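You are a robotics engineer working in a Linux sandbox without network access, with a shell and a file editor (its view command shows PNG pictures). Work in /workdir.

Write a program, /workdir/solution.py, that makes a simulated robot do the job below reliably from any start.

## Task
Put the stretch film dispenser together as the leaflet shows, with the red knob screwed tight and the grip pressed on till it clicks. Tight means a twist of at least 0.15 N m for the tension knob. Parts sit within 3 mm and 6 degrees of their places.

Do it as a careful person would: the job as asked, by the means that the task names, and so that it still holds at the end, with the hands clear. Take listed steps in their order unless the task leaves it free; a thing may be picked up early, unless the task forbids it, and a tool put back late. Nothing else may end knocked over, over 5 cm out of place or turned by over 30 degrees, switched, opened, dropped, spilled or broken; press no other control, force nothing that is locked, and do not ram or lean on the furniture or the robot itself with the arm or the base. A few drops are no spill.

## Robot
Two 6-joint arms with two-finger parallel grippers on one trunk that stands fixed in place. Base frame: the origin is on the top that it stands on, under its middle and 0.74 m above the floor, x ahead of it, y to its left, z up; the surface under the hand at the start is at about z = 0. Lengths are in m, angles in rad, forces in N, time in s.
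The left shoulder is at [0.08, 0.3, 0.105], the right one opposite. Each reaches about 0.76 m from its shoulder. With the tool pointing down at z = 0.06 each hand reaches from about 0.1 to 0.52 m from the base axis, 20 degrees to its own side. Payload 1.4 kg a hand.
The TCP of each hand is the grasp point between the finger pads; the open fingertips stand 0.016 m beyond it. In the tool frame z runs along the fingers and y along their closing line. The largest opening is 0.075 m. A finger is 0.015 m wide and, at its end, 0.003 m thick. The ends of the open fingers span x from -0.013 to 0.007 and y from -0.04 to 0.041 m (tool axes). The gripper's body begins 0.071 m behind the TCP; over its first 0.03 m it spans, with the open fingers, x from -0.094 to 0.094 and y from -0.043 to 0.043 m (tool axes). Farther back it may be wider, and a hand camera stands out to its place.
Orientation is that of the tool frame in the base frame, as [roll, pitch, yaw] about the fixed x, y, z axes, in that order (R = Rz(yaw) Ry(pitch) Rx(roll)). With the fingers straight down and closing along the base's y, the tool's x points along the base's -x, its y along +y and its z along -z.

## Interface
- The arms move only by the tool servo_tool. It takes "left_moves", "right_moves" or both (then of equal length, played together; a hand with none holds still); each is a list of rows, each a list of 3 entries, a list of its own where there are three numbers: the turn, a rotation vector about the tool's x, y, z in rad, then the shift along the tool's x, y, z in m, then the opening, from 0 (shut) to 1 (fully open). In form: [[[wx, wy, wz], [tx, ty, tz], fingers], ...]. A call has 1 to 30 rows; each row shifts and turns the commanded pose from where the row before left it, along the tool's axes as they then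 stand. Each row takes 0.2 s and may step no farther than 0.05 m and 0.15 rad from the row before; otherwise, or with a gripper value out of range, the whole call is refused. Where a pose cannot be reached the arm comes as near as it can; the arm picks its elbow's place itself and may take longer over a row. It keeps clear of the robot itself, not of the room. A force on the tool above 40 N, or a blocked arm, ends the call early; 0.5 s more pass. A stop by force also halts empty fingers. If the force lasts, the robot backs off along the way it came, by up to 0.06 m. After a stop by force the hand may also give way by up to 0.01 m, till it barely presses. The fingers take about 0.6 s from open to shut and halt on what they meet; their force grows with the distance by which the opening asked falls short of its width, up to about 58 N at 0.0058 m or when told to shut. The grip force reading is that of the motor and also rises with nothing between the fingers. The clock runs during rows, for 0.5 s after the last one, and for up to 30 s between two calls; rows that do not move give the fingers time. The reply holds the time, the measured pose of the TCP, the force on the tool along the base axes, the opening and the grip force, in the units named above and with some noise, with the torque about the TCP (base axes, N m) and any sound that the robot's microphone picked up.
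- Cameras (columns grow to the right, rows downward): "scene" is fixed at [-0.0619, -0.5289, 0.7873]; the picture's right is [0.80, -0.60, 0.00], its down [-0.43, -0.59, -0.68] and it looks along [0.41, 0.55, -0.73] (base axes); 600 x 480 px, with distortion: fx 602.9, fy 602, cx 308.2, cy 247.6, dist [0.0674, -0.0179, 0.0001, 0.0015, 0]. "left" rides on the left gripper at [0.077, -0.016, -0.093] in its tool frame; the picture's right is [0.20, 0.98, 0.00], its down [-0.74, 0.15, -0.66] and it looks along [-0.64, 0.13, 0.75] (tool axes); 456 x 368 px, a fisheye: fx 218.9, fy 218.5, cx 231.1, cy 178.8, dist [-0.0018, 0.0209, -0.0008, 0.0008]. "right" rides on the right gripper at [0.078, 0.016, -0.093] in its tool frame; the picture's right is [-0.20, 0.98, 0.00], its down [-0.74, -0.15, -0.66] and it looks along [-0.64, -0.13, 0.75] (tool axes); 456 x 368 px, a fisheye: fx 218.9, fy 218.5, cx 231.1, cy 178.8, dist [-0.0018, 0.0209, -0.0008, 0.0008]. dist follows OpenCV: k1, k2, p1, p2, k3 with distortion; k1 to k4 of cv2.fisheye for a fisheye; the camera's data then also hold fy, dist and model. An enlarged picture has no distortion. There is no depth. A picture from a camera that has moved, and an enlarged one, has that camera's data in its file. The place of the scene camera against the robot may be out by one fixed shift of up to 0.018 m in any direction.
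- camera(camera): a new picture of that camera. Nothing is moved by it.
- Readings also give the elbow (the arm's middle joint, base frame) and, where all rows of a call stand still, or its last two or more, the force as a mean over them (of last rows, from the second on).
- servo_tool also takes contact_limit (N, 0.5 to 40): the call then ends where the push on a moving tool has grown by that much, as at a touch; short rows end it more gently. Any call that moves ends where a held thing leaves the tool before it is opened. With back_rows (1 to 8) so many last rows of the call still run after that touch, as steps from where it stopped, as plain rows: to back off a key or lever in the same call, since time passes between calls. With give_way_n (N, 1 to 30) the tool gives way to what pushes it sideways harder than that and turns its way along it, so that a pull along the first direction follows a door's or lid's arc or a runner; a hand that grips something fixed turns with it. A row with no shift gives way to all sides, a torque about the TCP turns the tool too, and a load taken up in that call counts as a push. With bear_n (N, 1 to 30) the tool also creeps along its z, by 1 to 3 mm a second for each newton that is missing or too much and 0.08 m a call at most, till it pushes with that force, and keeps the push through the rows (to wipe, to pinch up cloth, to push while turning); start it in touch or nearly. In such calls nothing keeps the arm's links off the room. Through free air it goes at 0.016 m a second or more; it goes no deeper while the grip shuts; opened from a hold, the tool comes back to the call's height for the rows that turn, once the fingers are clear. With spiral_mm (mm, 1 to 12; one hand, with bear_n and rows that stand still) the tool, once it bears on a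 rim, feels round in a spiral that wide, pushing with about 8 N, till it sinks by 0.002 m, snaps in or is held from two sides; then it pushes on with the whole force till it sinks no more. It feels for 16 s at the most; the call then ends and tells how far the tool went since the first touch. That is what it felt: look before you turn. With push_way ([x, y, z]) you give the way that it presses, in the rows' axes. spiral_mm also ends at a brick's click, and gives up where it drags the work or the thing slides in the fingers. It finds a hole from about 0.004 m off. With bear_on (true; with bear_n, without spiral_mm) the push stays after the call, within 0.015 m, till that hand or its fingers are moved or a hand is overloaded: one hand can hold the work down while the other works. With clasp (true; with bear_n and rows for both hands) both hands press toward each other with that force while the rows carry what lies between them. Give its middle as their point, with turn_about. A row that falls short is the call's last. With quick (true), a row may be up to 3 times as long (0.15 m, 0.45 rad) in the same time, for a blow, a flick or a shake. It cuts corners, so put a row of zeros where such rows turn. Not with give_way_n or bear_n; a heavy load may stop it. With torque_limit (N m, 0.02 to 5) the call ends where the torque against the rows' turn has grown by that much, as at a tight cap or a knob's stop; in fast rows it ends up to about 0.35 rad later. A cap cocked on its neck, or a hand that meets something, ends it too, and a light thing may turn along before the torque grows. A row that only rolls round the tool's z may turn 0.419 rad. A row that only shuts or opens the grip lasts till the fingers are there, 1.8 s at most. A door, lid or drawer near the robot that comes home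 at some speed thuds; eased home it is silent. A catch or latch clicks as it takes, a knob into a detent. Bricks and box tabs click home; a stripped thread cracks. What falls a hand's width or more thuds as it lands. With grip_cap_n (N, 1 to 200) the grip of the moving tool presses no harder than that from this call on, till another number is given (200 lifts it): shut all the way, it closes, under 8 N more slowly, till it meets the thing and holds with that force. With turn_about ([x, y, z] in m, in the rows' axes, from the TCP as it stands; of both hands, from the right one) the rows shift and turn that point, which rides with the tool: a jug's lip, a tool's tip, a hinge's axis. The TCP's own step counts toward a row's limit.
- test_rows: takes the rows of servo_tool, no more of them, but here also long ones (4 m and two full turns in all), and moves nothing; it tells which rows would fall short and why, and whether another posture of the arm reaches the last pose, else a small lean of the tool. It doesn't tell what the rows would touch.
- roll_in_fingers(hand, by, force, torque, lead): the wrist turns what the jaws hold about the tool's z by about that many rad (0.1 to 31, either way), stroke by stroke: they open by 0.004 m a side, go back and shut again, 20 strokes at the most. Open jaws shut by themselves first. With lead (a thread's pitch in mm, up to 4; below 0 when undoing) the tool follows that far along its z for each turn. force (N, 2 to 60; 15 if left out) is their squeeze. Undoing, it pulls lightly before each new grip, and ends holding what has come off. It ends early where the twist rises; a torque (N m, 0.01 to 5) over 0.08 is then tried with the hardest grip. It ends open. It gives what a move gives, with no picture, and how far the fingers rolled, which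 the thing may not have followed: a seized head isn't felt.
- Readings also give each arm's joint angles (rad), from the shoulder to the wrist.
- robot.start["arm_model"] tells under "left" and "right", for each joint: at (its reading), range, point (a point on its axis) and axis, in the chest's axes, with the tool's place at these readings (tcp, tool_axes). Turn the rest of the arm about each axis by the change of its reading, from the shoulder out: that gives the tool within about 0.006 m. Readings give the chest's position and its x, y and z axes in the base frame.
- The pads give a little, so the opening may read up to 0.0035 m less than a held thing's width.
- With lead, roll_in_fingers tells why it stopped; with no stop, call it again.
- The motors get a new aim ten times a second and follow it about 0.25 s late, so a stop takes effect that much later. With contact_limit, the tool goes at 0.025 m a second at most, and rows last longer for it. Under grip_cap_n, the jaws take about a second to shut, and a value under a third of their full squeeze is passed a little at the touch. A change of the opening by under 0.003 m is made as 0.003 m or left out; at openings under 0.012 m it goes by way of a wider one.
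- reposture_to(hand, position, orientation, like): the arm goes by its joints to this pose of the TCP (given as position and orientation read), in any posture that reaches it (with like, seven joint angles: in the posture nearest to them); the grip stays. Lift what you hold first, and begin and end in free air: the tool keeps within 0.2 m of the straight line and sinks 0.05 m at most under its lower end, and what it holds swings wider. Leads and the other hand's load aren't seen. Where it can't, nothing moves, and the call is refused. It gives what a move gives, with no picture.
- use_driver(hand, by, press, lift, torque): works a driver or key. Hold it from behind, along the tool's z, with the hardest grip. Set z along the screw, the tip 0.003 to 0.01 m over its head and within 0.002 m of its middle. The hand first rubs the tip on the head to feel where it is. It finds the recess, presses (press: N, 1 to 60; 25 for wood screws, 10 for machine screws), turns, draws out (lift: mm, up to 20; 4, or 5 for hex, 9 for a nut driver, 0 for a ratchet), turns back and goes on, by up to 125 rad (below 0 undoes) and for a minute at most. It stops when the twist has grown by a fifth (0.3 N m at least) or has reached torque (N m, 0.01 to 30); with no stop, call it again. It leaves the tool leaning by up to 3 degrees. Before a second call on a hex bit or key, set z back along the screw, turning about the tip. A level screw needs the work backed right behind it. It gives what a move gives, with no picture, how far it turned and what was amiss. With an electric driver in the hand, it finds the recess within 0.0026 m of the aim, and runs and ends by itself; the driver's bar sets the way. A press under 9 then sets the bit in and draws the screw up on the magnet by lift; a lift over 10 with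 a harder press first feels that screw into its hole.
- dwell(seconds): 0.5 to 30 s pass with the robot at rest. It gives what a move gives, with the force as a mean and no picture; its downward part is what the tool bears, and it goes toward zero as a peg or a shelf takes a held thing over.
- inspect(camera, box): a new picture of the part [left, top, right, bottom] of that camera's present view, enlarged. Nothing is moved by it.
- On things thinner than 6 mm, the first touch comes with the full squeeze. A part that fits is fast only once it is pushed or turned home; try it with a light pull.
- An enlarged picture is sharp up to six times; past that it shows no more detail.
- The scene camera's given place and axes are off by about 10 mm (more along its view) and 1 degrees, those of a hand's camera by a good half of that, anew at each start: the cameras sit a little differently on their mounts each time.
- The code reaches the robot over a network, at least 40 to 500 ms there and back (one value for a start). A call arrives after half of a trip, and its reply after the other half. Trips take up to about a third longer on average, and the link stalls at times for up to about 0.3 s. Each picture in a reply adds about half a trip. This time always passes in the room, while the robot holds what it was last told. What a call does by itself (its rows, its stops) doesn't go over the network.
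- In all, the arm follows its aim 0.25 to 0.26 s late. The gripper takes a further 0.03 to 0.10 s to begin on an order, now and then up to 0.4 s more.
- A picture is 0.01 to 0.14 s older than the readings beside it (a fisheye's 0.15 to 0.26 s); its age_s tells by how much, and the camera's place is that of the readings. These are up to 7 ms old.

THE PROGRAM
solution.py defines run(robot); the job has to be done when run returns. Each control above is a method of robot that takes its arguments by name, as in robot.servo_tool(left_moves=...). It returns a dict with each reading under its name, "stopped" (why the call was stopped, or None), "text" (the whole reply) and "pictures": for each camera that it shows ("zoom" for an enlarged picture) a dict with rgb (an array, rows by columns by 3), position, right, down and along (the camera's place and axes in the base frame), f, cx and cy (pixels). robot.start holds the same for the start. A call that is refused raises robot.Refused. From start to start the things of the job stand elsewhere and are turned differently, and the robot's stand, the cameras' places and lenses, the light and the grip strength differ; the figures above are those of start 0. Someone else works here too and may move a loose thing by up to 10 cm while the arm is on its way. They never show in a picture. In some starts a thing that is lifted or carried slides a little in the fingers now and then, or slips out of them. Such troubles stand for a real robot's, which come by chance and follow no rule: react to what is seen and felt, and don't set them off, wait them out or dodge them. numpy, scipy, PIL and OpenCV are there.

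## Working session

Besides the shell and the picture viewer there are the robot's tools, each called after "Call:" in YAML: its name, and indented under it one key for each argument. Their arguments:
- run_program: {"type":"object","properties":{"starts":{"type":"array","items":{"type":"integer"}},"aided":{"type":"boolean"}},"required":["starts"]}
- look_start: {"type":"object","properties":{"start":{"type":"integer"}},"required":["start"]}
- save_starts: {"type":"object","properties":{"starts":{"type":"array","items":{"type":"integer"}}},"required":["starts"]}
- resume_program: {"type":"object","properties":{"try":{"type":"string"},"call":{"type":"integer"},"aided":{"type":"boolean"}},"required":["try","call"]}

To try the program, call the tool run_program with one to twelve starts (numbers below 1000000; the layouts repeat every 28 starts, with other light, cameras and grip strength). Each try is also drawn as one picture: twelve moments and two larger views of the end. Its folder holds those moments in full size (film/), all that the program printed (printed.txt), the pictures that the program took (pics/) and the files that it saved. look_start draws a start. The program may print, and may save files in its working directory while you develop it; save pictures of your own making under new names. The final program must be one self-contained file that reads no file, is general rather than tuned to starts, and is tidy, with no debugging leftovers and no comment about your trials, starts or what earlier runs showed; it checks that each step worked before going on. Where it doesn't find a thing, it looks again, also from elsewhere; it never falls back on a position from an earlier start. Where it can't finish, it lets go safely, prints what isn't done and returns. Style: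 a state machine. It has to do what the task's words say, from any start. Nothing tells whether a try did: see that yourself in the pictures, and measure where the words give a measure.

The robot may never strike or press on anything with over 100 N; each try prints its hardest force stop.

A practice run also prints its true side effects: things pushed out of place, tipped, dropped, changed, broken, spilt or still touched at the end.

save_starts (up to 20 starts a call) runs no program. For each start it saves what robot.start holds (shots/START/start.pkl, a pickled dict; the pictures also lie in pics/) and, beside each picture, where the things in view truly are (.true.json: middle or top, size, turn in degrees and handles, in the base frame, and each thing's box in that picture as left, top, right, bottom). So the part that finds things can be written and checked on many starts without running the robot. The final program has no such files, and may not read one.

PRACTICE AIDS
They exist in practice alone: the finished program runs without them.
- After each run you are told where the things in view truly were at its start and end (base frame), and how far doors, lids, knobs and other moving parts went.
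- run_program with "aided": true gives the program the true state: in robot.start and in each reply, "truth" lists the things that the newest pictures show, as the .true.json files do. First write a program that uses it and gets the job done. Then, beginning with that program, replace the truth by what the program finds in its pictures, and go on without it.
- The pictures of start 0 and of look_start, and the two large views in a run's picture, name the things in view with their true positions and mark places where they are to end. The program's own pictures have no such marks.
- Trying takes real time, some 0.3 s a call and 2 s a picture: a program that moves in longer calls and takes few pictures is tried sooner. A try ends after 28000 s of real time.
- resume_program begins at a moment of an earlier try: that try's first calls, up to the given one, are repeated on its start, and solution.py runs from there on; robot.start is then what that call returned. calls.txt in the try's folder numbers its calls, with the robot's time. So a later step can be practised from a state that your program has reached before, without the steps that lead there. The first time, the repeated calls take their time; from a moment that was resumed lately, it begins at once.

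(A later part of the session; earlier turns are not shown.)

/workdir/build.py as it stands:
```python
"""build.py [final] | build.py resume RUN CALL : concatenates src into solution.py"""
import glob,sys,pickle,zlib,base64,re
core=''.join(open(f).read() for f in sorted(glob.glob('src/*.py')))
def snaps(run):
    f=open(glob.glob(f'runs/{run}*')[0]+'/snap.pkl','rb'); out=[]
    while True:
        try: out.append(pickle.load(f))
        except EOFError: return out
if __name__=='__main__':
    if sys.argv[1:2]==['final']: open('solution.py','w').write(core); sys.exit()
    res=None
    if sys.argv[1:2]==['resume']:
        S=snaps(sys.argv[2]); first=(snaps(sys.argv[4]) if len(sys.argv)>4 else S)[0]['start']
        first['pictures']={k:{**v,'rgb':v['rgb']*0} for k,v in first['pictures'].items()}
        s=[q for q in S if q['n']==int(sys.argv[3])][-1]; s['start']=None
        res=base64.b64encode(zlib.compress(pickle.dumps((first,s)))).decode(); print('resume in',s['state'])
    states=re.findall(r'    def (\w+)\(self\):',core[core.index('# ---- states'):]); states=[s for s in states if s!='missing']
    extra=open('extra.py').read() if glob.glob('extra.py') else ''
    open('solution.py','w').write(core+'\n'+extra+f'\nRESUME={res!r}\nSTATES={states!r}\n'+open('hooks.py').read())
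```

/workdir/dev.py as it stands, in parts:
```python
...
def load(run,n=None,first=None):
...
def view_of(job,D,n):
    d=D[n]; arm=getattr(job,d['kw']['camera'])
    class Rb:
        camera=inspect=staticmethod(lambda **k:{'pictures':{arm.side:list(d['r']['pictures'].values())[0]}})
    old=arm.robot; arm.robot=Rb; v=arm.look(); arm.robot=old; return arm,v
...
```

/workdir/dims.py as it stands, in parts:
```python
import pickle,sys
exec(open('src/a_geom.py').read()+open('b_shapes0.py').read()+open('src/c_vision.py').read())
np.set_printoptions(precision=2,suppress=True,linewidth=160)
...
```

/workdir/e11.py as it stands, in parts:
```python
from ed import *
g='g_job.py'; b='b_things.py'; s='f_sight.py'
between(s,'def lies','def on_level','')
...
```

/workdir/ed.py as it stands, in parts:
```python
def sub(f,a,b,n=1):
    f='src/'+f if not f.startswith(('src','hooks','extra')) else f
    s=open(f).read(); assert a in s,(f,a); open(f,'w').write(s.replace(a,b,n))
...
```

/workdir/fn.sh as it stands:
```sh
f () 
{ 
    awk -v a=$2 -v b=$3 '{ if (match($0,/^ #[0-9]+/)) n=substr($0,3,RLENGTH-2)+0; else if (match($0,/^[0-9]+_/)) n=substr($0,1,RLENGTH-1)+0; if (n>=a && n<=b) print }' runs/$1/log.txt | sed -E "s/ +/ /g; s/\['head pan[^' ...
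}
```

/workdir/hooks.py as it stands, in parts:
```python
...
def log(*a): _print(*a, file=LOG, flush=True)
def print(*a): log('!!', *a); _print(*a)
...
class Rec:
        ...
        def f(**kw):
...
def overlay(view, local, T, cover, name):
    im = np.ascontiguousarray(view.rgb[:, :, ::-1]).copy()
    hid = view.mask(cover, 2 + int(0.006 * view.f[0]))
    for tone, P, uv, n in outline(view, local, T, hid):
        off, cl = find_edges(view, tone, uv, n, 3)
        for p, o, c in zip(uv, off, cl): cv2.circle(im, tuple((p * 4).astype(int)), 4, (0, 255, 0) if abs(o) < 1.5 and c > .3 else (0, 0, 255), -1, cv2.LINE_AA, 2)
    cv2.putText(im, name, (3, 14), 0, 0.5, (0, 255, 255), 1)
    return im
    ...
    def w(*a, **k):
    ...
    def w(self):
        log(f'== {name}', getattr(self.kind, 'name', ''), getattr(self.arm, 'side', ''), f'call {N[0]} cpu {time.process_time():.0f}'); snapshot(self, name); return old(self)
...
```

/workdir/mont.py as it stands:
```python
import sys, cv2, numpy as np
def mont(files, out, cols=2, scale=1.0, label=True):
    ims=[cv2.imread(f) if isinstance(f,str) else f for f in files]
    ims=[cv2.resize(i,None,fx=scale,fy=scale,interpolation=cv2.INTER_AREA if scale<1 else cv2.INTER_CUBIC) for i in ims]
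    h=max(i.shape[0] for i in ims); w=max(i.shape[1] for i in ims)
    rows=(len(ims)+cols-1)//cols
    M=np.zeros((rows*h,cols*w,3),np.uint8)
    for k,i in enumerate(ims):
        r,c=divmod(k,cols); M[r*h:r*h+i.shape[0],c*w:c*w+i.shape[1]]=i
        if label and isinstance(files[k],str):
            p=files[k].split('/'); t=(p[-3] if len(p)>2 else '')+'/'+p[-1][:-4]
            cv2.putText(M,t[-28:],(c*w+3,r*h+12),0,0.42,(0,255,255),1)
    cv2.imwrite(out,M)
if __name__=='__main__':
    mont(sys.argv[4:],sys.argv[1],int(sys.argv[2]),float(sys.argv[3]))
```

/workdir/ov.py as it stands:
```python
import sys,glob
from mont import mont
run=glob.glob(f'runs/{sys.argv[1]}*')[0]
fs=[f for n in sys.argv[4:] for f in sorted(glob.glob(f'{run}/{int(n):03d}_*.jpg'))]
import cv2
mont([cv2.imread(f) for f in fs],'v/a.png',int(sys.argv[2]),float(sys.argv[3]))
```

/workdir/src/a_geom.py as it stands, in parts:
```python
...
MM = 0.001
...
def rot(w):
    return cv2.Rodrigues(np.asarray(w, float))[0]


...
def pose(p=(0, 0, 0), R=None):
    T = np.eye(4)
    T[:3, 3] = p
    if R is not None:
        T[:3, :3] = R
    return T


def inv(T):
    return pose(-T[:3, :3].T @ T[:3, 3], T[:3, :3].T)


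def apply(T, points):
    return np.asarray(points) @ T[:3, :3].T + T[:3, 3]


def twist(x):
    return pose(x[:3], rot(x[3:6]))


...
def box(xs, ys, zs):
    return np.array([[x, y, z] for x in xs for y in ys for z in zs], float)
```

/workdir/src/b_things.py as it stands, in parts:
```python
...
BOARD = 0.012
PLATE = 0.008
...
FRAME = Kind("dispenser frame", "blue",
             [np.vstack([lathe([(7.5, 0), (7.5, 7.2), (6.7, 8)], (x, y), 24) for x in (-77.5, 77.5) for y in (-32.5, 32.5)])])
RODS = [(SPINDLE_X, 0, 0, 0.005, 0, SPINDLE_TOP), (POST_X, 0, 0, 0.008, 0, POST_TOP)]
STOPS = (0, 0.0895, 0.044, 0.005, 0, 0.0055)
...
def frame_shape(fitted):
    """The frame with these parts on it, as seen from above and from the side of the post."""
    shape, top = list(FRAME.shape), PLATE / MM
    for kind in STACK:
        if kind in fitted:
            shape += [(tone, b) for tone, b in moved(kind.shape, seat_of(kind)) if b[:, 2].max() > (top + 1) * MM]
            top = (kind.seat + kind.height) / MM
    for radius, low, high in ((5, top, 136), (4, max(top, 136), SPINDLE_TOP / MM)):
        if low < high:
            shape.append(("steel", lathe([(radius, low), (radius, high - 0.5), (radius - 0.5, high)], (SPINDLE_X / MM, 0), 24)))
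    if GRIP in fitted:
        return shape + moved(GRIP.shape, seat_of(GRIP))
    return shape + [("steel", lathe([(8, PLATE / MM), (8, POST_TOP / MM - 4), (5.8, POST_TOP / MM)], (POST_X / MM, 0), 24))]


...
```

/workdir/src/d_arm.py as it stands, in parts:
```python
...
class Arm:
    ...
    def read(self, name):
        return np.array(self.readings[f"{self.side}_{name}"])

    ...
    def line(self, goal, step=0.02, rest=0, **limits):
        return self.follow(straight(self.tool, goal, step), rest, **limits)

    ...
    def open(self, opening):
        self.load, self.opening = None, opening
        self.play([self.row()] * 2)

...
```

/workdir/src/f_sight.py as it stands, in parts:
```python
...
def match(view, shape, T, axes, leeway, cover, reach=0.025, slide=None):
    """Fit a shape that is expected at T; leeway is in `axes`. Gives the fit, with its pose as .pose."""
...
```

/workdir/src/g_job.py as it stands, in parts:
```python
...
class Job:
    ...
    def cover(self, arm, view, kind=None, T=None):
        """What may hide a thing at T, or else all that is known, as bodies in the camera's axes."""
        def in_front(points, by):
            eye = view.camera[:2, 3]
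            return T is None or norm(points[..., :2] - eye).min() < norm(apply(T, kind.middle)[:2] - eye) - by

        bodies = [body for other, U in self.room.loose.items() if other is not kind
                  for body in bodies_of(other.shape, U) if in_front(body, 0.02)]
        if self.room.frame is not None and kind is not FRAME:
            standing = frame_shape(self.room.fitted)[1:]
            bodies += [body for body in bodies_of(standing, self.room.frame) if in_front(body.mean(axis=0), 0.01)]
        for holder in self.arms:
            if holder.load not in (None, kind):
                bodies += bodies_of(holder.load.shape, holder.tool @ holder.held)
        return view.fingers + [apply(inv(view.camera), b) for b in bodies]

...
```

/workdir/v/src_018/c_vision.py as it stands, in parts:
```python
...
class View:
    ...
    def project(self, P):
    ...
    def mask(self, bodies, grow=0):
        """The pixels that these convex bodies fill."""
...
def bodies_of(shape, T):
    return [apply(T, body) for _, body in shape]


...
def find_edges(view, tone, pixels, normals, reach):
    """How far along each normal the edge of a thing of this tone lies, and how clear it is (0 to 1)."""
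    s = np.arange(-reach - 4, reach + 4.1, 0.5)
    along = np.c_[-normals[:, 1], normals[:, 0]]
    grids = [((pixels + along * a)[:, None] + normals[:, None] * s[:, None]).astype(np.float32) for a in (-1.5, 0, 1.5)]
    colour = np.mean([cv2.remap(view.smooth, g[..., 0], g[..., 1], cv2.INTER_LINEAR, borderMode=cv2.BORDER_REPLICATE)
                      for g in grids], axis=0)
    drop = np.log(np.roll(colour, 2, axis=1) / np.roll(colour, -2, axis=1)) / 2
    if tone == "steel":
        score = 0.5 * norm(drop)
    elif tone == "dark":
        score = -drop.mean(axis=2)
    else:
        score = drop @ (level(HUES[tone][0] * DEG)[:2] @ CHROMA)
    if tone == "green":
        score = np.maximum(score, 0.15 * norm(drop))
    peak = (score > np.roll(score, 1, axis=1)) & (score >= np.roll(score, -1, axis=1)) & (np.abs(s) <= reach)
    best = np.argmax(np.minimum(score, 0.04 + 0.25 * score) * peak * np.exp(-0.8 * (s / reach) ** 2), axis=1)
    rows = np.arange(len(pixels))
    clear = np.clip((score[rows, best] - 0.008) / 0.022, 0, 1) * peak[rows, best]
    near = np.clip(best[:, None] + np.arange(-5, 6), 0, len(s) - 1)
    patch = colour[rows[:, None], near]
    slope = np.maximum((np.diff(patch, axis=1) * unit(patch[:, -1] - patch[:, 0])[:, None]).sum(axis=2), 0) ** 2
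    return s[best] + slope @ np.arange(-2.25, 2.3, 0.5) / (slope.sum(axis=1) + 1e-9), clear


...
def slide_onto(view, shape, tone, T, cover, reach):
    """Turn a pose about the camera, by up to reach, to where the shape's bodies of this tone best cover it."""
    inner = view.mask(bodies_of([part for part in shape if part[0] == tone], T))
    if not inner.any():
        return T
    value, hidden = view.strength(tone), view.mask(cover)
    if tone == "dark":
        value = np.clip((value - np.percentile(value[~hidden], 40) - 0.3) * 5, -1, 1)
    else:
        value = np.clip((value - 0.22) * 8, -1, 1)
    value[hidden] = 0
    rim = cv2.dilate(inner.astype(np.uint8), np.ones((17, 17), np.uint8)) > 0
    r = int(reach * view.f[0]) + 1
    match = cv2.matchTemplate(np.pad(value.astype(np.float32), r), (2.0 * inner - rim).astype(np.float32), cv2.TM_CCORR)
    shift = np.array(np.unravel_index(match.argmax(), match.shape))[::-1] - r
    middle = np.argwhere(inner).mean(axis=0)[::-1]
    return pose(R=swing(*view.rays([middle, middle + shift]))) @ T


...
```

```bash
cd /workdir && . ./fn.sh; f 020_start36 0 60 "miss" | head -90
```

```text
== rise call 0 cpu 1
 #1 1.2s l line<line n3 [222.1 510.7 166.8] F [-0.4, -1.7, -2.7] Tz 0.03 w 0.075 0.0 
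 #2 2.7s l line<line n4 [219.6 510.5 230.6] F [1.1, -1.1, 0.0] Tz 0.01 w 0.075 0.1 
 #3 4.1s r line<line n4 [ 396.6 -296.1 169.5] F [-2.4, -0.9, -1.9] Tz 0.06 w 0.075 0.1 
 #4 5.6s r line<line n4 [ 395.6 -295.6 238.8] F [1.4, 0.2, 1.6] Tz 0.02 w 0.075 0.1 
== learn_fingers call 4 cpu 1
 #5 9.4s l travel<park n16 [278.1 400. 261.4] F [0.0, 0.8, 0.3] Tz -0.04 w 0.075 0.1 
006_fit_fingers ok 0.71 n150 left [-7.4 3.8 9. ] [-0.2 -0.1 -0.5]
 #7 12.9s r travel<park n11 [ 278.3 -403.8 260.8] F [0.9, 1.0, 0.2] Tz -0.01 w 0.075 0.0 
008_fit_fingers ok 0.87 n186 right [-3.4 1.8 -3.7] [0.3 0.1 0.1]
== find_frame call 8 cpu 2
 #9 15.2s l travel<lookouts n5 [316.1 345.7 236.1] F [0.1, 0.4, -0.6] Tz -0.07 w 0.075 0.1 
011_see_frame NO 0.14 n46 {'blue': 0.11, 'steel': 0.18} left shift at tip [-15. 6.5 14.1] tilt [ 2.2 -5.1] err [49.9 -2.5 13.6] ttilt 0
 #12 18.2s l travel<lookouts n9 [273.9 150.4 233. ] F [1.6, -1.0, 1.6] Tz 0.05 w 0.075 0.1 
014_see_frame NO 0.54 n208 {'blue': 0.76, 'steel': 0.35} left shift at tip [103.6 18.6 -11.2] tilt [6.8 3.1] err [ 25.2 -16.4 -5.4] ttilt 0
 #15 22.1s l travel<park n13 [277.9 399.8 259.4] F [-1.3, -1.4, -3.5] Tz -0.05 w 0.075 0.0 
 #16 23.8s r travel<lookouts n5 [ 314.4 -344. 235.7] F [0.6, 0.0, 0.6] Tz 0.02 w 0.075 0.1 
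018_see_frame NO 0.22 n15 right shift at tip [42.9 62. 39.1] tilt [6.6 5.9] err [ 92.2 -152.6 46.6] ttilt 0
019_see_frame NO 0.20 n36 {'blue': 0.13, 'steel': 0.26} right shift at tip [62.5 42.5 7.8] tilt [ 0.1 -1.7] err [ 221.3 -163.3 7. ] ttilt 0
020_see_frame NO 0.42 n68 {'blue': 0.43, 'steel': 0.37} right shift at tip [ -8.2 -77.2 5. ] tilt [-9.1 -6.9] err [-185.1 -768.4 9.6] ttilt 0
 #21 27.3s r travel<lookouts n9 [ 273.9 -152.3 234.9] F [-0.1, -1.0, -0.5] Tz 0.02 w 0.075 0.0 
023_see_frame ok 0.82 n224 {'blue': 0.84, 'steel': 0.81} right shift at tip [ 92.8 23.1 -13.3] tilt [1.1 1.7] err [ 16.2 -10.1 -12.5] ttilt 0
calib [347.7 214.3 12. ] -2.0 [0.4] [ 0. -0. 0. -0. 0. -0.] [ 0. -0.2 0.2 -1.8 -0.6 0.3]
== learn_arms right call 23 cpu 3
 #24 31.2s r travel<park n13 [ 270.5 -400. 257.9] F [0.5, 0.3, -0.1] Tz -0.03 w 0.075 0.1 
 #25 35.1s l travel<learn_arms n16 [304.6 227.8 181.5] F [0.3, 0.5, 0.1] Tz -0.01 w 0.075 0.1 
026_see_frame NO 0.56 n176 {'blue': 0.83, 'steel': 0.32} left shift at tip [-86.1 -9.4 3.5] tilt [-0.3 0.8] err [ 21. -12.8 3.7] ttilt 0
 #27 41.0s l travel<learn_arms n24 [280.3 317.5 178.2] F [-0.3, -0.2, 0.9] Tz 0.01 w 0.075 0.1 
028_see_frame NO 0.46 n146 {'blue': 0.25, 'steel': 0.62} left shift at tip [ 5.2 -21.5 5.1] tilt [ 0.2 -2.7] err [ 28. -14.4 5.6] ttilt 0
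 #29 45.1s l travel<learn_arms n15 [187.8 285.7 213. ] F [0.2, 1.8, 1.0] Tz -0.07 w 0.075 0.0 
030_see_frame NO 0.55 n165 {'blue': 0.63, 'steel': 0.5} left shift at tip [ 13.6 -14.7 6.8] tilt [ 3.1 -0.3] err [ 32.2 -14.1 9.2] ttilt 0
 #31 49.6s l travel<learn_arms n17 [287.2 253.3 214.5] F [-0.8, 0.0, -0.8] Tz -0.02 w 0.075 0.1 
032_see_frame NO 0.51 n165 {'blue': 0.51, 'steel': 0.51} left shift at tip [ 13. -15.2 -1.1] tilt [5.3 0.2] err [ 28.7 -15.9 3.1] ttilt 0
 #33 52.6s l travel<learn_arms n10 [278.7 283.4 204.9] F [1.0, 0.0, 0.1] Tz 0.01 w 0.075 0.0 
034_see_frame NO 0.49 n158 {'blue': 0.42, 'steel': 0.54} left shift at tip [ 16.8 -22.9 4.1] tilt [ 6.2 -2.9] err [ 31.6 -16.7 9.3] ttilt 0
 #35 57.0s l travel<learn_arms n17 [251. 211.3 203.4] F [1.5, 0.6, 0.4] Tz -0.01 w 0.075 0.1 
036_see_frame NO 0.52 n180 {'blue': 0.75, 'steel': 0.33} left shift at tip [-74.8 -13.8 1.9] tilt [4.9 1.1] err [ 25. -17.6 -1.4] ttilt 0
 #37 62.5s l travel<learn_arms n22 [297. 298.5 203.2] F [-0.2, 0.2, 0.6] Tz 0.0 w 0.075 0.0 
038_see_frame NO 0.44 n128 {'blue': 0.24, 'steel': 0.62} left shift at tip [ 6. -24.4 -9.2] tilt [-1.4 -0.2] err [ 30.8 -22.2 -10.2] ttilt 0
 #39 67.3s l travel<learn_arms n19 [256.2 239.7 204.1] F [0.9, -0.2, 0.3] Tz -0.06 w 0.075 0.1 
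040_see_frame ok 0.73 n250 {'blue': 0.7, 'steel': 0.76} left shift at tip [12. -9.3 -0.3] tilt [5.1 2.2] err [ 27.9 -14. 3.8] ttilt 0
calib [363.5 203.2 12. ] -3.6 [0.6 1.2] [ 1.3 -3.7 5.6 -5.7 2.3 -3.2] [-2.1 -0.2 0.2 -1.6 -0.7 -0.1]
 #41 70.2s l travel<learn_arms n8 [257.6 259.3 212.9] F [-0.5, -0.5, -1.4] Tz 0.04 w 0.075 0.2 
042_see_frame NO 0.48 n147 {'blue': 0.73, 'steel': 0.27} left shift at tip [-79.9 14.9 -1.3] tilt [-0.4 1.2] err [43. -4.1 -0.9] ttilt 0
 #43 73.6s l travel<park n12 [279.1 395.3 265.6] F [-0.1, 0.0, -1.2] Tz 0.0 w 0.075 0.0 
 #44 80.3s r travel<learn_arms n30 [264.9 67.5 220.3] F [-0.2, 3.9, 1.8] Tz -0.05 w 0.075 0.0 
 #45 81.8s r travel<learn_arms n4 [210.8 113.1 211.9] F [-0.1, 2.3, 1.9] Tz 0.0 w 0.075 0.1 
046_see_frame ok 0.85 n258 {'blue': 0.8, 'steel': 0.89} right shift at tip [-6.1 -0.4 12.6] tilt [-0.2 -2. ] err [32.6 -9.4 12.7] ttilt 0
calib [363.2 208.1 12. ] -2.3 [0.9 1.2 1.3] [ 0.9 -4. 5.7 -5.4 2.7 -2.5] [-3.6 1.9 -1.4 -1.6 -2.6 -2.6]
 #47 87.2s r travel<learn_arms n20 [343.6 103.3 185.9] F [-1.6, -1.0, -1.1] Tz 0.02 w 0.075 0.0 
048_see_frame ok 0.85 n282 {'blue': 0.85, 'steel': 0.85} right shift at tip [ 0.4 -0.9 -0.1] tilt [ 0.3 -1.1] err [38.3 -6.1 0.2] ttilt 0
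calib [363. 208.9 12. ] -2.3 [2.1 1.2 1.7 2.2] [ 0.8 -4.1 5.7 -5.3 2.7 -2.6] [-3.4 2.1 -1.6 -1.6 -2.3 -2.6]
 #49 91.6s r travel<learn_arms n15 [294.4 107.9 179. ] F [1.0, 1.7, 0.0] Tz 0.03 w 0.075 0.0 
050_see_frame ok 0.86 n280 {'blue': 0.85, 'steel': 0.87} right shift at tip [0.1 1.1 1. ] tilt [ 0.1 -0.4] err [38. -4.3 1.1] ttilt 0
calib [362.7 209.3 12. ] -2.3 [2.7 1.2 1.3 2. 1.7] [ 0.7 -4.2 5.7 -5.3 2.7 -2.6] [-3.4 2. -1.6 -1.6 -2.3 -2.7]
 #51 94.7s r travel<learn_arms n9 [234.5 81.8 215.3] F [0.8, 1.4, 1.7] Tz 0.03 w 0.075 0.1 
052_see_frame ok 0.89 n269 {'blue': 0.83, 'steel': 0.94} right shift at tip [1.4 0.3 1.3] tilt [ 0. -0.3] err [39.1 -4.6 1.4] ttilt 0
calib [362.2 209.6 12. ] -2.3 [3.1 1.2 1.1 2. 1.4 1.7] [ 0.6 -4.3 5.8 -5.2 2.7 -2.7] [-3.4 2. -1.5 -1.6 -2.4 -2.7]
 #53 98.5s r travel<learn_arms n12 [305.1 48.9 214.1] F [0.6, 1.1, 0.4] Tz -0.01 w 0.075 0.1 
054_see_frame ok 0.82 n254 {'blue': 0.83, 'steel': 0.81} right shift at tip [ 2. -0.5 0.8] tilt [ 0.2 -0.4] err [39. -5.3 0.9] ttilt 0
calib [362.5 209.1 12. ] -2.4 [3.7 1.2 1.1 1.7 1.3 1.5 1.3] [ 0.7 -4.2 5.8 -5.3 2.7 -2.7] [-3.4 1.9 -1.3 -1.7 -2.3 -2.7]
== survey right call 54 cpu 9
 #55 105.3s r travel<park n26 [ 273.5 -390.9 258.8] F [2.2, -0.3, 1.6] Tz -0.01 w 0.075 0.1 
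 #56 107.0s l travel<lookouts n5 [314.9 338.9 242.4] F [0.0, -0.2, -0.1] Tz 0.01 w 0.075 0.0 
058_see_loose ok 0.65 n125 left stretch film roll [400.4 430.7 15.1] shift [7.8 3. 3.1] lean 1 h 152 err [30.9 15.9 3.1] ttilt 0
059_see_loose NO 0.31 n30 left tension knob [579. 92.2 11.6] shift [ 0.9 2.6 -0.4] lean 0 h -90 err [186. 357.2 -0.9] ttilt 0
060_see_loose ok 0.87 n60 left thrust collar [457.1 -8. 10.9] shift [-6.5 -5.5 -1.1] lean 0 h -162 err [ 7. 14. -1.6] ttilt 0
```

```bash
cd /workdir && python3 ov.py 020_start36 4 0.62 6 8 14 26 28 30 32 34 36 38 40 42
```

```text
(no output)
```

View /workdir/v/a.png

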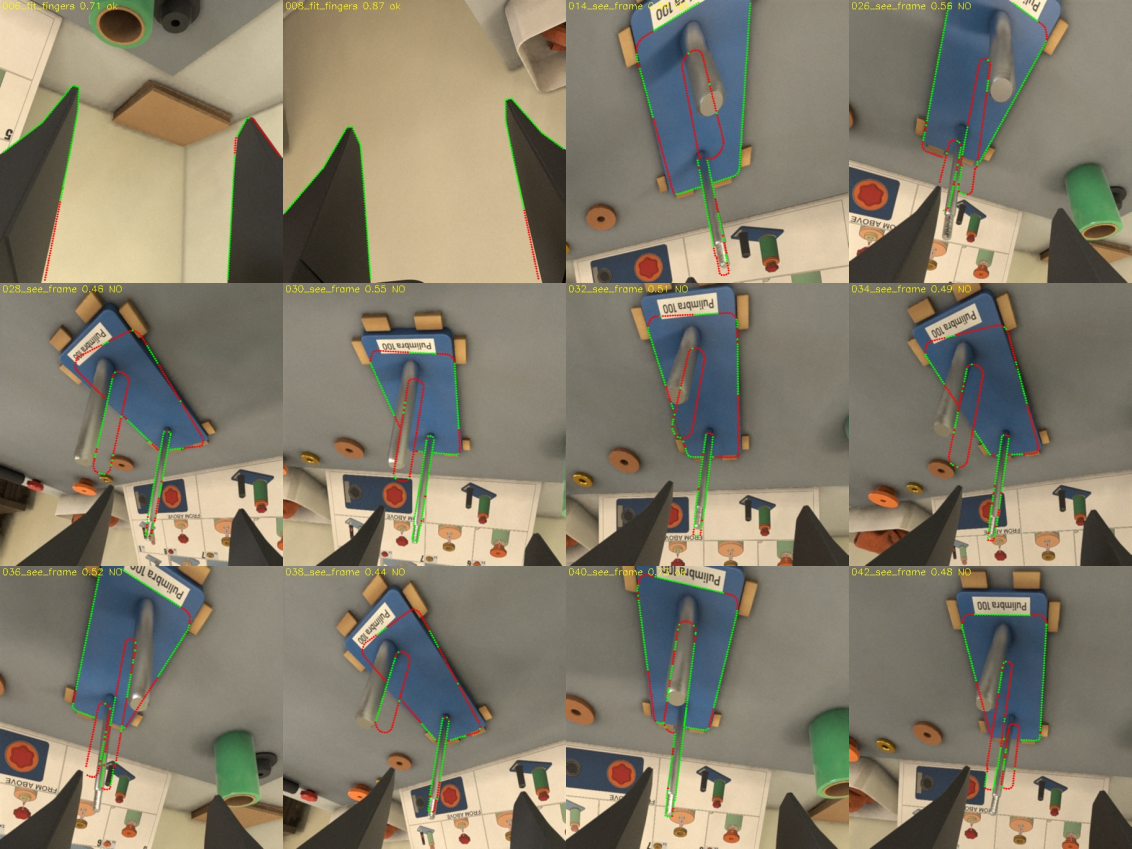

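```bash
cd /workdir && for d in runs/01[6-9]* runs/020*; do [ -f $d/log.txt ] || continue; echo -n "$(basename $d): F "; grep -a "fit_fingers" $d/log.txt | awk '{printf "%s ", $3}'; echo -n " | "; awk '/== survey/{exit} /see_frame/{printf "%s%s ", ($2=="NO"?"x":""), $3}' $d/log.txt; echo; done | head -50
```

```text
016_start4: F  | 0.68 0.80 0.77 0.80 0.67 0.80 0.79 0.79 0.71 0.79 0.76 0.80 0.76 0.79 0.75 0.80 0.75 0.80 0.70 0.80 0.71 0.80 
017_start1: F 0.85 0.84  | x0.25 x0.20 x0.47 x0.21 0.87 0.81 0.84 0.90 0.88 0.80 0.91 0.88 0.89 0.88 0.87 0.99 
017_start11: F 0.82 0.94  | x0.41 x0.23 0.89 0.80 0.86 0.81 0.90 0.90 0.90 0.81 0.80 0.80 0.81 0.84 
017_start2: F 0.81 0.82  | x0.35 0.81 0.90 0.83 0.88 0.86 0.88 0.93 0.88 0.88 0.87 0.85 0.85 
017_start3: F 0.85 0.83  | x0.33 x0.16 0.81 0.88 0.86 0.83 0.92 0.87 0.88 0.85 0.87 0.83 0.85 0.91 
017_start5: F 0.78 0.83  | x0.16 x0.39 0.82 0.89 0.85 0.77 0.88 0.89 0.89 0.88 0.84 0.84 0.85 0.81 
017_start6: F 0.89 0.89  | x0.30 0.96 x0.55 0.87 0.82 0.94 0.94 0.82 0.94 0.88 0.84 0.84 0.90 0.83 
017_start7: F 0.85 0.87  | x0.16 0.89 0.86 0.88 0.83 0.90 0.87 0.66 x0.28 x0.46 x0.49 x0.45 x0.44 x0.51 x0.52 x0.38 0.93 x0.55 0.92 0.94 0.90 0.87 
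017_start8: F 0.85 0.82  | x0.38 0.93 0.92 0.88 0.93 0.88 0.79 0.96 0.88 0.89 0.88 0.87 0.85 
018_start1: F 0.85 0.84  | x0.27 x0.35 x0.47 x0.56 x0.23 0.87 0.84 0.84 0.89 0.88 0.81 0.91 0.87 0.87 0.89 0.88 0.86 
018_start10: F 0.85 0.85  | x0.26 x0.39 0.88 0.88 0.84 0.90 0.86 0.84 0.92 0.86 0.82 0.83 0.84 0.83 
018_start12: F 0.83 0.85  | x0.24 x0.36 0.81 0.88 0.84 0.88 0.86 0.85 0.93 0.88 0.87 0.88 0.89 0.84 
018_start13: F 0.87 0.87  | x0.36 x0.25 0.93 0.93 0.90 0.91 0.82 0.86 x0.43 0.86 0.91 0.91 0.89 0.87 0.86 
018_start14: F 0.85 0.86  | x0.36 x0.53 x0.52 x0.48 x0.36 x0.48 x0.13 x0.60 x0.52 x0.16 0.79 0.86 0.88 0.91 0.81 0.91 0.74 0.90 0.87 0.84 0.87 0.88 
018_start15: F 0.76 0.83  | x0.39 x0.15 0.80 0.90 0.82 0.79 0.83 0.89 0.95 0.86 0.86 0.89 0.82 0.91 
018_start16: F 0.88 0.83  | x0.23 x0.15 x0.20 0.86 0.84 0.91 0.83 0.89 0.89 x0.50 0.87 0.92 0.86 0.90 0.90 0.87 
018_start17: F 0.82 0.66 0.74  | x0.26 0.91 0.88 0.81 0.84 0.91 0.93 x0.51 0.86 0.86 0.88 0.84 0.86 0.85 
018_start18: F 0.86 0.86  | x0.20 x0.17 x0.32 x0.22 0.78 0.87 0.83 0.95 0.89 0.93 x0.49 0.86 0.87 0.85 0.84 0.86 0.86 
018_start19: F 0.83 0.87  | x0.35 x0.51 x0.22 0.83 x0.54 0.90 0.85 0.88 0.81 0.80 0.91 0.87 0.86 0.86 0.87 0.99 
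018_start7: F 0.85 0.87  | x0.17 0.90 0.84 0.90 0.82 0.90 0.89 0.66 x0.27 x0.49 x0.45 x0.46 x0.44 x0.52 x0.54 x0.39 x0.50 x0.38 x0.38 0.91 x0.52 0.91 0.90 0.87 0.87 
018_start9: F 0.73 0.81  | x0.22 x0.38 x0.21 0.88 0.85 0.87 0.86 0.82 0.92 0.94 0.85 0.86 0.88 0.82 0.95 
019_start28: F 0.82 0.91  | x0.32 0.82 0.91 0.86 0.97 0.79 0.89 0.96 0.85 0.88 0.91 0.88 0.88 
019_start33: F 0.84 0.85  | x0.39 0.81 0.90 0.82 0.80 0.86 0.90 0.94 0.88 0.85 0.84 0.86 0.87 
019_start45: F 0.85 0.88  | x0.24 x0.02 0.82 0.89 0.87 0.88 0.88 0.88 x0.41 0.90 0.87 0.86 0.90 0.88 0.89 
020_start35: F 0.84 0.83  | x0.29 x0.30 x0.38 0.89 0.82 0.89 0.90 0.82 0.89 x0.47 0.83 0.84 0.86 0.82 0.92 0.83 
020_start36: F 0.71 0.87  | x0.14 x0.54 x0.22 x0.20 x0.42 0.82 x0.56 x0.46 x0.55 x0.51 x0.49 x0.52 x0.44 0.73 x0.48 0.85 0.85 0.86 0.89 0.82 
020_start40: F 0.85 0.86  | x0.17 x0.40 0.81 0.88 0.85 0.91 0.92 0.89 0.95 0.87 0.87 0.88 0.86 0.89 
020_start43: F 0.85 0.82  | x0.14 0.83 0.90 0.85 0.80 0.88 0.93 0.94 0.84 0.87 0.83 0.89 0.88 
```

```bash
cd /workdir && python3 ov.py 020_start36 2 1.0 6 8
```

```text
(no output)
```

View /workdir/v/a.png

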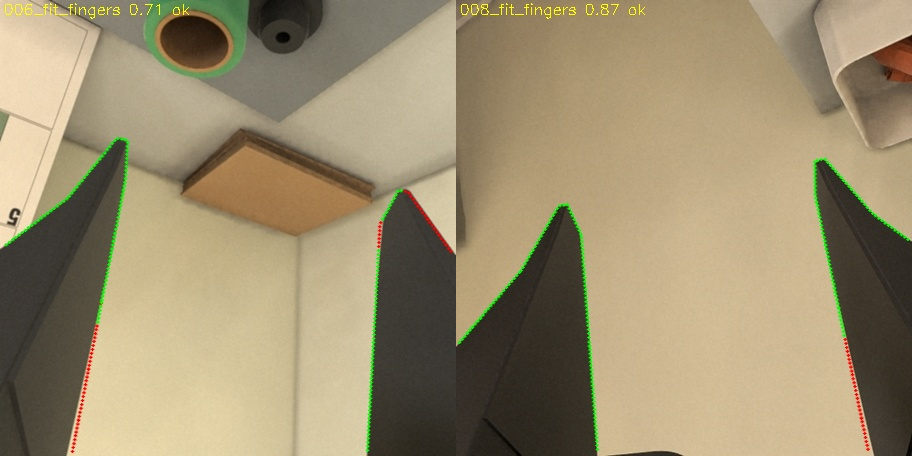

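```bash
cd /workdir && cat > t27.py <<'EOF'
"""rough frame fit benchmark on recorded learn_arms pictures"""
import sys,re
from dev import *
from multiprocessing import Pool
ROUGH=[0.03] * 3 + [0.08, 0.08, 0.2]
def old(view,shape,T,cover):
    return max([match(view, shape, U, U, ROUGH, cover, 0.06, 0.25) for U in (T, T @ pose(R=rot(Z * np.pi)))],key=lambda f:f.support)
def new(view,shape,T,cover,shifts):
    fits=[]
    for U in (T, T @ pose(R=rot(Z * np.pi))):
        first=match(view, shape, U, U, ROUGH, cover, 0.06, 0.25); fits.append(first)
        for s in shifts:
            V=pose(first.pose[:3,3],U[:3,:3])@pose(np.array(s)*MM)
            fits.append(match(view, shape, V, V, ROUGH, cover, 0.05))
    return max(fits,key=lambda f:f.support)
def one(run):
    S=snaps(run); n=[s['n'] for s in S if s['state']=='survey'][0]; n0=[s['n'] for s in S if s['state']=='learn_arms'][0]
    job,D=load(run,n); L=open(glob.glob(f'runs/{run}')[0]+'/log.txt').read()
    T0=job.room.frame.copy(); 
    if run=='020_start36': T0=pose([.345,.21,BOARD],rot(Z*-.04))
    rng=np.random.default_rng(1); out=[]; shape=frame_shape([])
    for k in range(n0,n+1):
        if D[k]['call']!='inspect': continue
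        for d in range(1,k):
            if 'left_position' in D[d]['r']: job.left.readings.update(D[d]['r'])
        for a in job.arms: a.offsets=np.zeros(6)
        arm,v=view_of(job,D,k)
        T=T0@twist(np.r_[rng.normal(size=2)*.015,0,0,0,rng.normal()*.05])
        t=time.time(); a=old(v,shape,T,v.fingers); t1=time.time()
        b=new(v,shape,T,v.fingers,[(-20,0,0),(20,0,0)]); t2=time.time()
        c=new(v,shape,T,v.fingers,[(x,y,0) for x in (-22,0,22) for y in (-8,8)]); t3=time.time()
        out.append((a.support,b.support,c.support,t1-t,t2-t1,t3-t2))
    return run,np.array(out)
if __name__=='__main__':
    runs=[d[5:] for d in sorted(glob.glob('runs/018*')+glob.glob('runs/019*')+glob.glob('runs/020*')) if 'start1' != d.split('_')[1]]
    with Pool(6) as p: R=p.map(one,runs)
    for r,o in R: print(r,len(o),(o[:,:3]<.75).sum(0),np.round(o[:,:3].min(0),2).tolist())
    A=np.vstack([o for _,o in R]); print(len(A),(A[:,:3]<.75).sum(0),np.round(A[:,3:].mean(0),2).tolist())
EOF
nproc; OMP_NUM_THREADS=1 timeout 550 python3 t27.py 2>&1 | tail -25
```

```text
2
018_start10 12 [3 2 2] [0.56, 0.6, 0.61]
018_start12 12 [4 1 1] [0.45, 0.54, 0.62]
018_start13 13 [3 3 1] [0.49, 0.55, 0.61]
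018_start14 12 [8 4 2] [0.42, 0.56, 0.63]
018_start15 12 [4 2 1] [0.45, 0.56, 0.61]
018_start16 13 [2 1 1] [0.43, 0.46, 0.62]
018_start17 13 [4 1 1] [0.3, 0.32, 0.4]
018_start18 13 [3 1 2] [0.57, 0.57, 0.68]
018_start19 13 [6 3 3] [0.44, 0.53, 0.62]
018_start7 24 [7 3 1] [0.47, 0.55, 0.65]
018_start9 12 [6 1 0] [0.44, 0.62, 0.83]
019_start28 12 [5 1 0] [0.42, 0.51, 0.79]
019_start33 12 [3 2 1] [0.49, 0.53, 0.65]
019_start45 13 [3 2 1] [0.42, 0.5, 0.54]
020_start35 13 [2 1 0] [0.51, 0.57, 0.82]
020_start36 15 [5 0 0] [0.44, 0.82, 0.82]
020_start40 12 [7 1 0] [0.45, 0.64, 0.81]
020_start43 12 [5 3 2] [0.47, 0.49, 0.66]
238 [80 32 19] [0.49, 1.17, 2.51]
```

```bash
cd /workdir && cat > t28.py <<'EOF'
from dev import *
ims=[]
for run,k in (('020_start36',46),('020_start40',None),('019_start28',None)):
    S=snaps(run); n=[s['n'] for s in S if s['state']=='survey'][0]; n0=[s['n'] for s in S if s['state']=='learn_arms'][0]
    job,D=load(run,n)
    ks=[k for k in range(n0,n+1) if D[k]['call']=='inspect'][-2:]
    for k in ks:
        for d in range(1,k):
            if 'left_position' in D[d]['r']: job.left.readings.update(D[d]['r'])
        arm,v=view_of(job,D,k); shape=frame_shape([])
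        f=match(v,shape,job.room.frame,job.room.frame,[.005]*3+[.02]*3,v.fingers,.03)
        xs,ys=np.meshgrid(np.arange(-100,0,.25),np.arange(-50,50,.25))
        P=apply(inv(v.camera)@f.pose,np.c_[xs.ravel(),ys.ravel(),np.full(xs.size,8)]*MM)
        uv=v.project(P).reshape(*xs.shape,2).astype(np.float32)
        im=cv2.remap(np.ascontiguousarray(v.rgb[:,:,::-1]),uv[...,0],uv[...,1],cv2.INTER_LINEAR)
        for x in range(0,400,40): cv2.line(im,(x,0),(x,8),(0,255,255)); cv2.line(im,(0,x),(8,x),(0,255,255))
        g=im.astype(float); w=(g[...,2]>g[...,0]*.85)&(g.mean(2)>110)
        print(run,f.support,'x',-100+.25*np.flatnonzero(w[110:125,62:180].mean(0)>.6)[[0,-1]]+62*.25,'y',-50+.25*(45+np.flatnonzero(w[45:355,85:92].mean(1)>.4)[[0,-1]]))
        ims.append(im)
mont(ims,'v/a.png',3,0.8)
EOF
python3 t28.py 2>&1 | tail
```

```text
020_start36 0.8903654485049833 x [-82.5 -70. ] y [-25.5  25.5]
020_start36 0.8295819935691319 x [-82.2 -69.5] y [-25.8  26.2]
020_start40 0.8631921824104235 x [-84.5 -72.2] y [-26.   24.8]
020_start40 0.8918032786885246 x [-82.2 -69.8] y [-25.5  25.2]
019_start28 0.8855421686746988 x [-82. -70.] y [-25.2  25. ]
019_start28 0.8835820895522388 x [-82.  -69.8] y [-25.5  25.5]
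```

View /workdir/v/a.png

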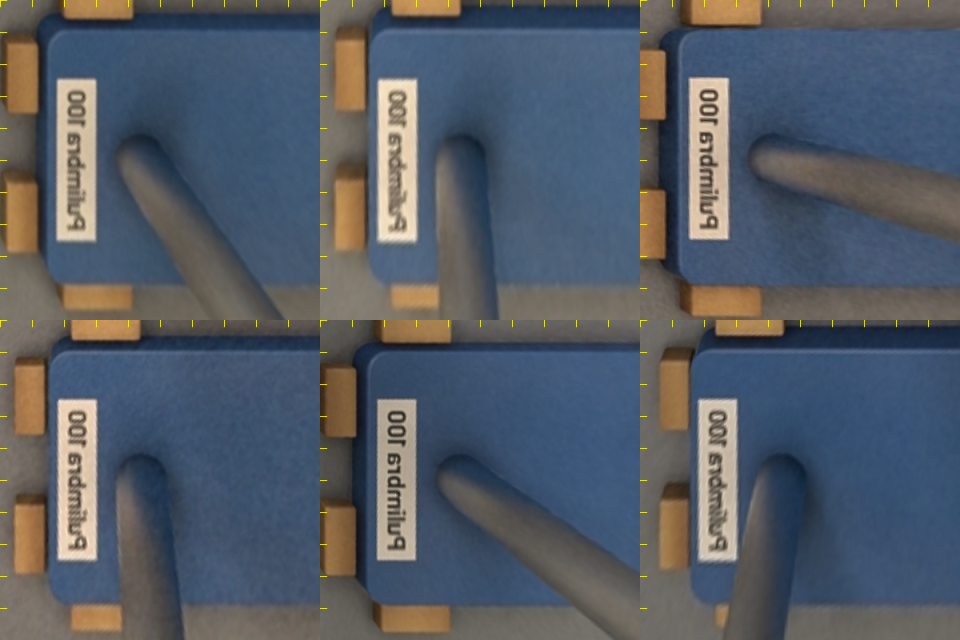

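```bash
cd /workdir && cat ed.py; cp -r src v/src_020 && python3 - <<'EOF'
from ed import *
sub('b_things','''    shape, top = list(FRAME.shape), PLATE / MM
''','''    shape, top = FRAME.shape + [("white", LABEL)], PLATE / MM
''')
sub('b_things','''RODS = [''','''LABEL = box((-82.2, -69.8), (-25.4, 25.4), [8]) * MM
RODS = [''')
sub('c_vision','''    elif tone == "dark":
        score = -drop.mean(axis=2)
''','''    elif tone in ("dark", "white"):
        score = drop.mean(axis=2) * (1 if tone == "white" else -1)
''')
sub('c_vision','''    rim = cv2.dilate(inner.astype(np.uint8), np.ones((17, 17), np.uint8)) > 0
''','''    rim = cv2.dilate(inner.astype(np.uint8), np.ones((17, 17), np.uint8)) > 0
    inner &= ~view.mask(bodies_of([part for part in shape if part[0] not in (tone, None)], T))
''')
sub('g_job','standing = frame_shape(self.room.fitted)[1:]','standing = frame_shape(self.room.fitted)[2:]')
EOF
OMP_NUM_THREADS=1 timeout 570 python3 t27.py 2>&1 | tail -25
```

```text
def sub(f,a,b,n=1):
    f='src/'+f if not f.startswith(('src','hooks','extra')) else f
    s=open(f).read(); assert a in s,(f,a); open(f,'w').write(s.replace(a,b,n))
def between(f,a,b,new):
    f='src/'+f if not f.startswith(('src','hooks','extra')) else f
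    s=open(f).read(); i=s.index(a); j=s.index(b,i+1) if b else len(s); open(f,'w').write(s[:i]+new+s[j:])
018_start10 12 [3 2 2] [0.56, 0.6, 0.61]
018_start12 12 [4 1 1] [0.45, 0.54, 0.62]
018_start13 13 [3 3 1] [0.49, 0.55, 0.61]
018_start14 12 [8 4 2] [0.42, 0.56, 0.63]
018_start15 12 [4 2 1] [0.45, 0.56, 0.61]
018_start16 13 [2 1 1] [0.43, 0.46, 0.62]
018_start17 13 [4 1 1] [0.3, 0.32, 0.4]
018_start18 13 [3 1 2] [0.57, 0.57, 0.68]
018_start19 13 [6 3 3] [0.44, 0.53, 0.62]
018_start7 24 [7 3 1] [0.47, 0.55, 0.65]
018_start9 12 [6 1 0] [0.44, 0.62, 0.83]
019_start28 12 [5 1 0] [0.42, 0.51, 0.79]
019_start33 12 [3 2 1] [0.49, 0.53, 0.65]
019_start45 13 [3 2 1] [0.42, 0.5, 0.54]
020_start35 13 [2 1 0] [0.51, 0.57, 0.82]
020_start36 15 [5 0 0] [0.44, 0.82, 0.82]
020_start40 12 [7 1 0] [0.45, 0.64, 0.81]
020_start43 12 [5 3 2] [0.47, 0.49, 0.66]
238 [80 32 19] [0.48, 1.15, 2.5]Traceback (most recent call last):
  File "<stdin>", line 2, in <module>
  File "/workdir/ed.py", line 3, in sub
    s=open(f).read(); assert a in s,(f,a); open(f,'w').write(s.replace(a,b,n))
      ~~~~^^^
FileNotFoundError: [Errno 2] No such file or directory: 'src/b_things'
```

```bash
cd /workdir && cat > ed.py <<'EOF'
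import glob
def path(f):
    if f.startswith(('src','hooks','extra')): return f if f.endswith('.py') else f+'.py'
    return glob.glob('src/'+f+'*')[0]
def sub(f,a,b,n=1):
    f=path(f); s=open(f).read(); assert a in s,(f,a); open(f,'w').write(s.replace(a,b,n))
def between(f,a,b,new):
    f=path(f); s=open(f).read(); i=s.index(a); j=s.index(b,i+1) if b else len(s); open(f,'w').write(s[:i]+new+s[j:])
EOF
python3 - <<'EOF'
from ed import *
sub('b_things','''    shape, top = list(FRAME.shape), PLATE / MM
''','''    shape, top = FRAME.shape + [("white", LABEL)], PLATE / MM
''')
sub('b_things','''RODS = [''','''LABEL = box((-82.2, -69.8), (-25.4, 25.4), [8]) * MM
RODS = [''')
sub('c_vision','''    elif tone == "dark":
        score = -drop.mean(axis=2)
''','''    elif tone in ("dark", "white"):
        score = drop.mean(axis=2) * (1 if tone == "white" else -1)
''')
sub('c_vision','''    rim = cv2.dilate(inner.astype(np.uint8), np.ones((17, 17), np.uint8)) > 0
''','''    rim = cv2.dilate(inner.astype(np.uint8), np.ones((17, 17), np.uint8)) > 0
    inner &= ~view.mask(bodies_of([part for part in shape if part[0] not in (tone, None)], T))
''')
sub('g_job','standing = frame_shape(self.room.fitted)[1:]','standing = frame_shape(self.room.fitted)[2:]')
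EOF
sed -i 's/Pool(6)/Pool(2)/' t27.py; OMP_NUM_THREADS=1 timeout 570 python3 t27.py 2>&1 | tail -25
```

```text
018_start10 12 [1 0 0] [0.47, 0.8, 0.8]
018_start12 12 [1 0 0] [0.46, 0.82, 0.82]
018_start13 13 [5 2 0] [0.38, 0.56, 0.84]
018_start14 12 [7 4 1] [0.3, 0.46, 0.66]
018_start15 12 [4 2 1] [0.42, 0.54, 0.55]
018_start16 13 [2 0 0] [0.32, 0.83, 0.83]
018_start17 13 [5 4 2] [0.34, 0.59, 0.68]
018_start18 13 [5 1 1] [0.41, 0.66, 0.6]
018_start19 13 [5 2 0] [0.41, 0.53, 0.82]
018_start7 24 [6 4 0] [0.39, 0.52, 0.83]
018_start9 12 [4 1 1] [0.44, 0.57, 0.55]
019_start28 12 [5 2 1] [0.47, 0.53, 0.63]
019_start33 12 [1 0 0] [0.48, 0.82, 0.82]
019_start45 13 [3 1 0] [0.41, 0.49, 0.83]
020_start35 13 [4 3 0] [0.38, 0.46, 0.82]
020_start36 15 [3 2 0] [0.54, 0.55, 0.8]
020_start40 12 [4 2 0] [0.44, 0.53, 0.85]
020_start43 12 [2 2 2] [0.35, 0.55, 0.54]
238 [67 32  9] [0.16, 0.4, 0.87]
```

```bash
cd /workdir && cat > t29.py <<'EOF'
from t27 import *
ims=[]
for run in ('018_start14','018_start17','020_start43'):
    S=snaps(run); n=[s['n'] for s in S if s['state']=='survey'][0]; n0=[s['n'] for s in S if s['state']=='learn_arms'][0]
    job,D=load(run,n); T0=job.room.frame.copy(); rng=np.random.default_rng(1); shape=frame_shape([])
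    for k in range(n0,n+1):
        if D[k]['call']!='inspect': continue
        for d in range(1,k):
            if 'left_position' in D[d]['r']: job.left.readings.update(D[d]['r'])
        for a in job.arms: a.offsets=np.zeros(6)
        arm,v=view_of(job,D,k)
        T=T0@twist(np.r_[rng.normal(size=2)*.015,0,0,0,rng.normal()*.05])
        f=match(v,shape,T,T,ROUGH,v.fingers,.06,.25)
        if f.support<.75 and len(ims)<12:
            e=inv(v.camera)@T; slid=slide_onto(v,shape,'blue',e,v.fingers,.25)[:3,3]; up=e[:3,2]
            st=v.camera@pose(slid*(e[:3,3]@up)/(slid@up),e[:3,:3])
            ims+=[overlay(v,shape,st,v.fingers,'slid'),overlay(v,shape,f.pose,v.fingers,f'{f.support:.2f}')]
mont(ims,'v/a.png',4,0.62)
EOF
python3 t29.py 2>&1 | tail
```

```text
(no output)
```

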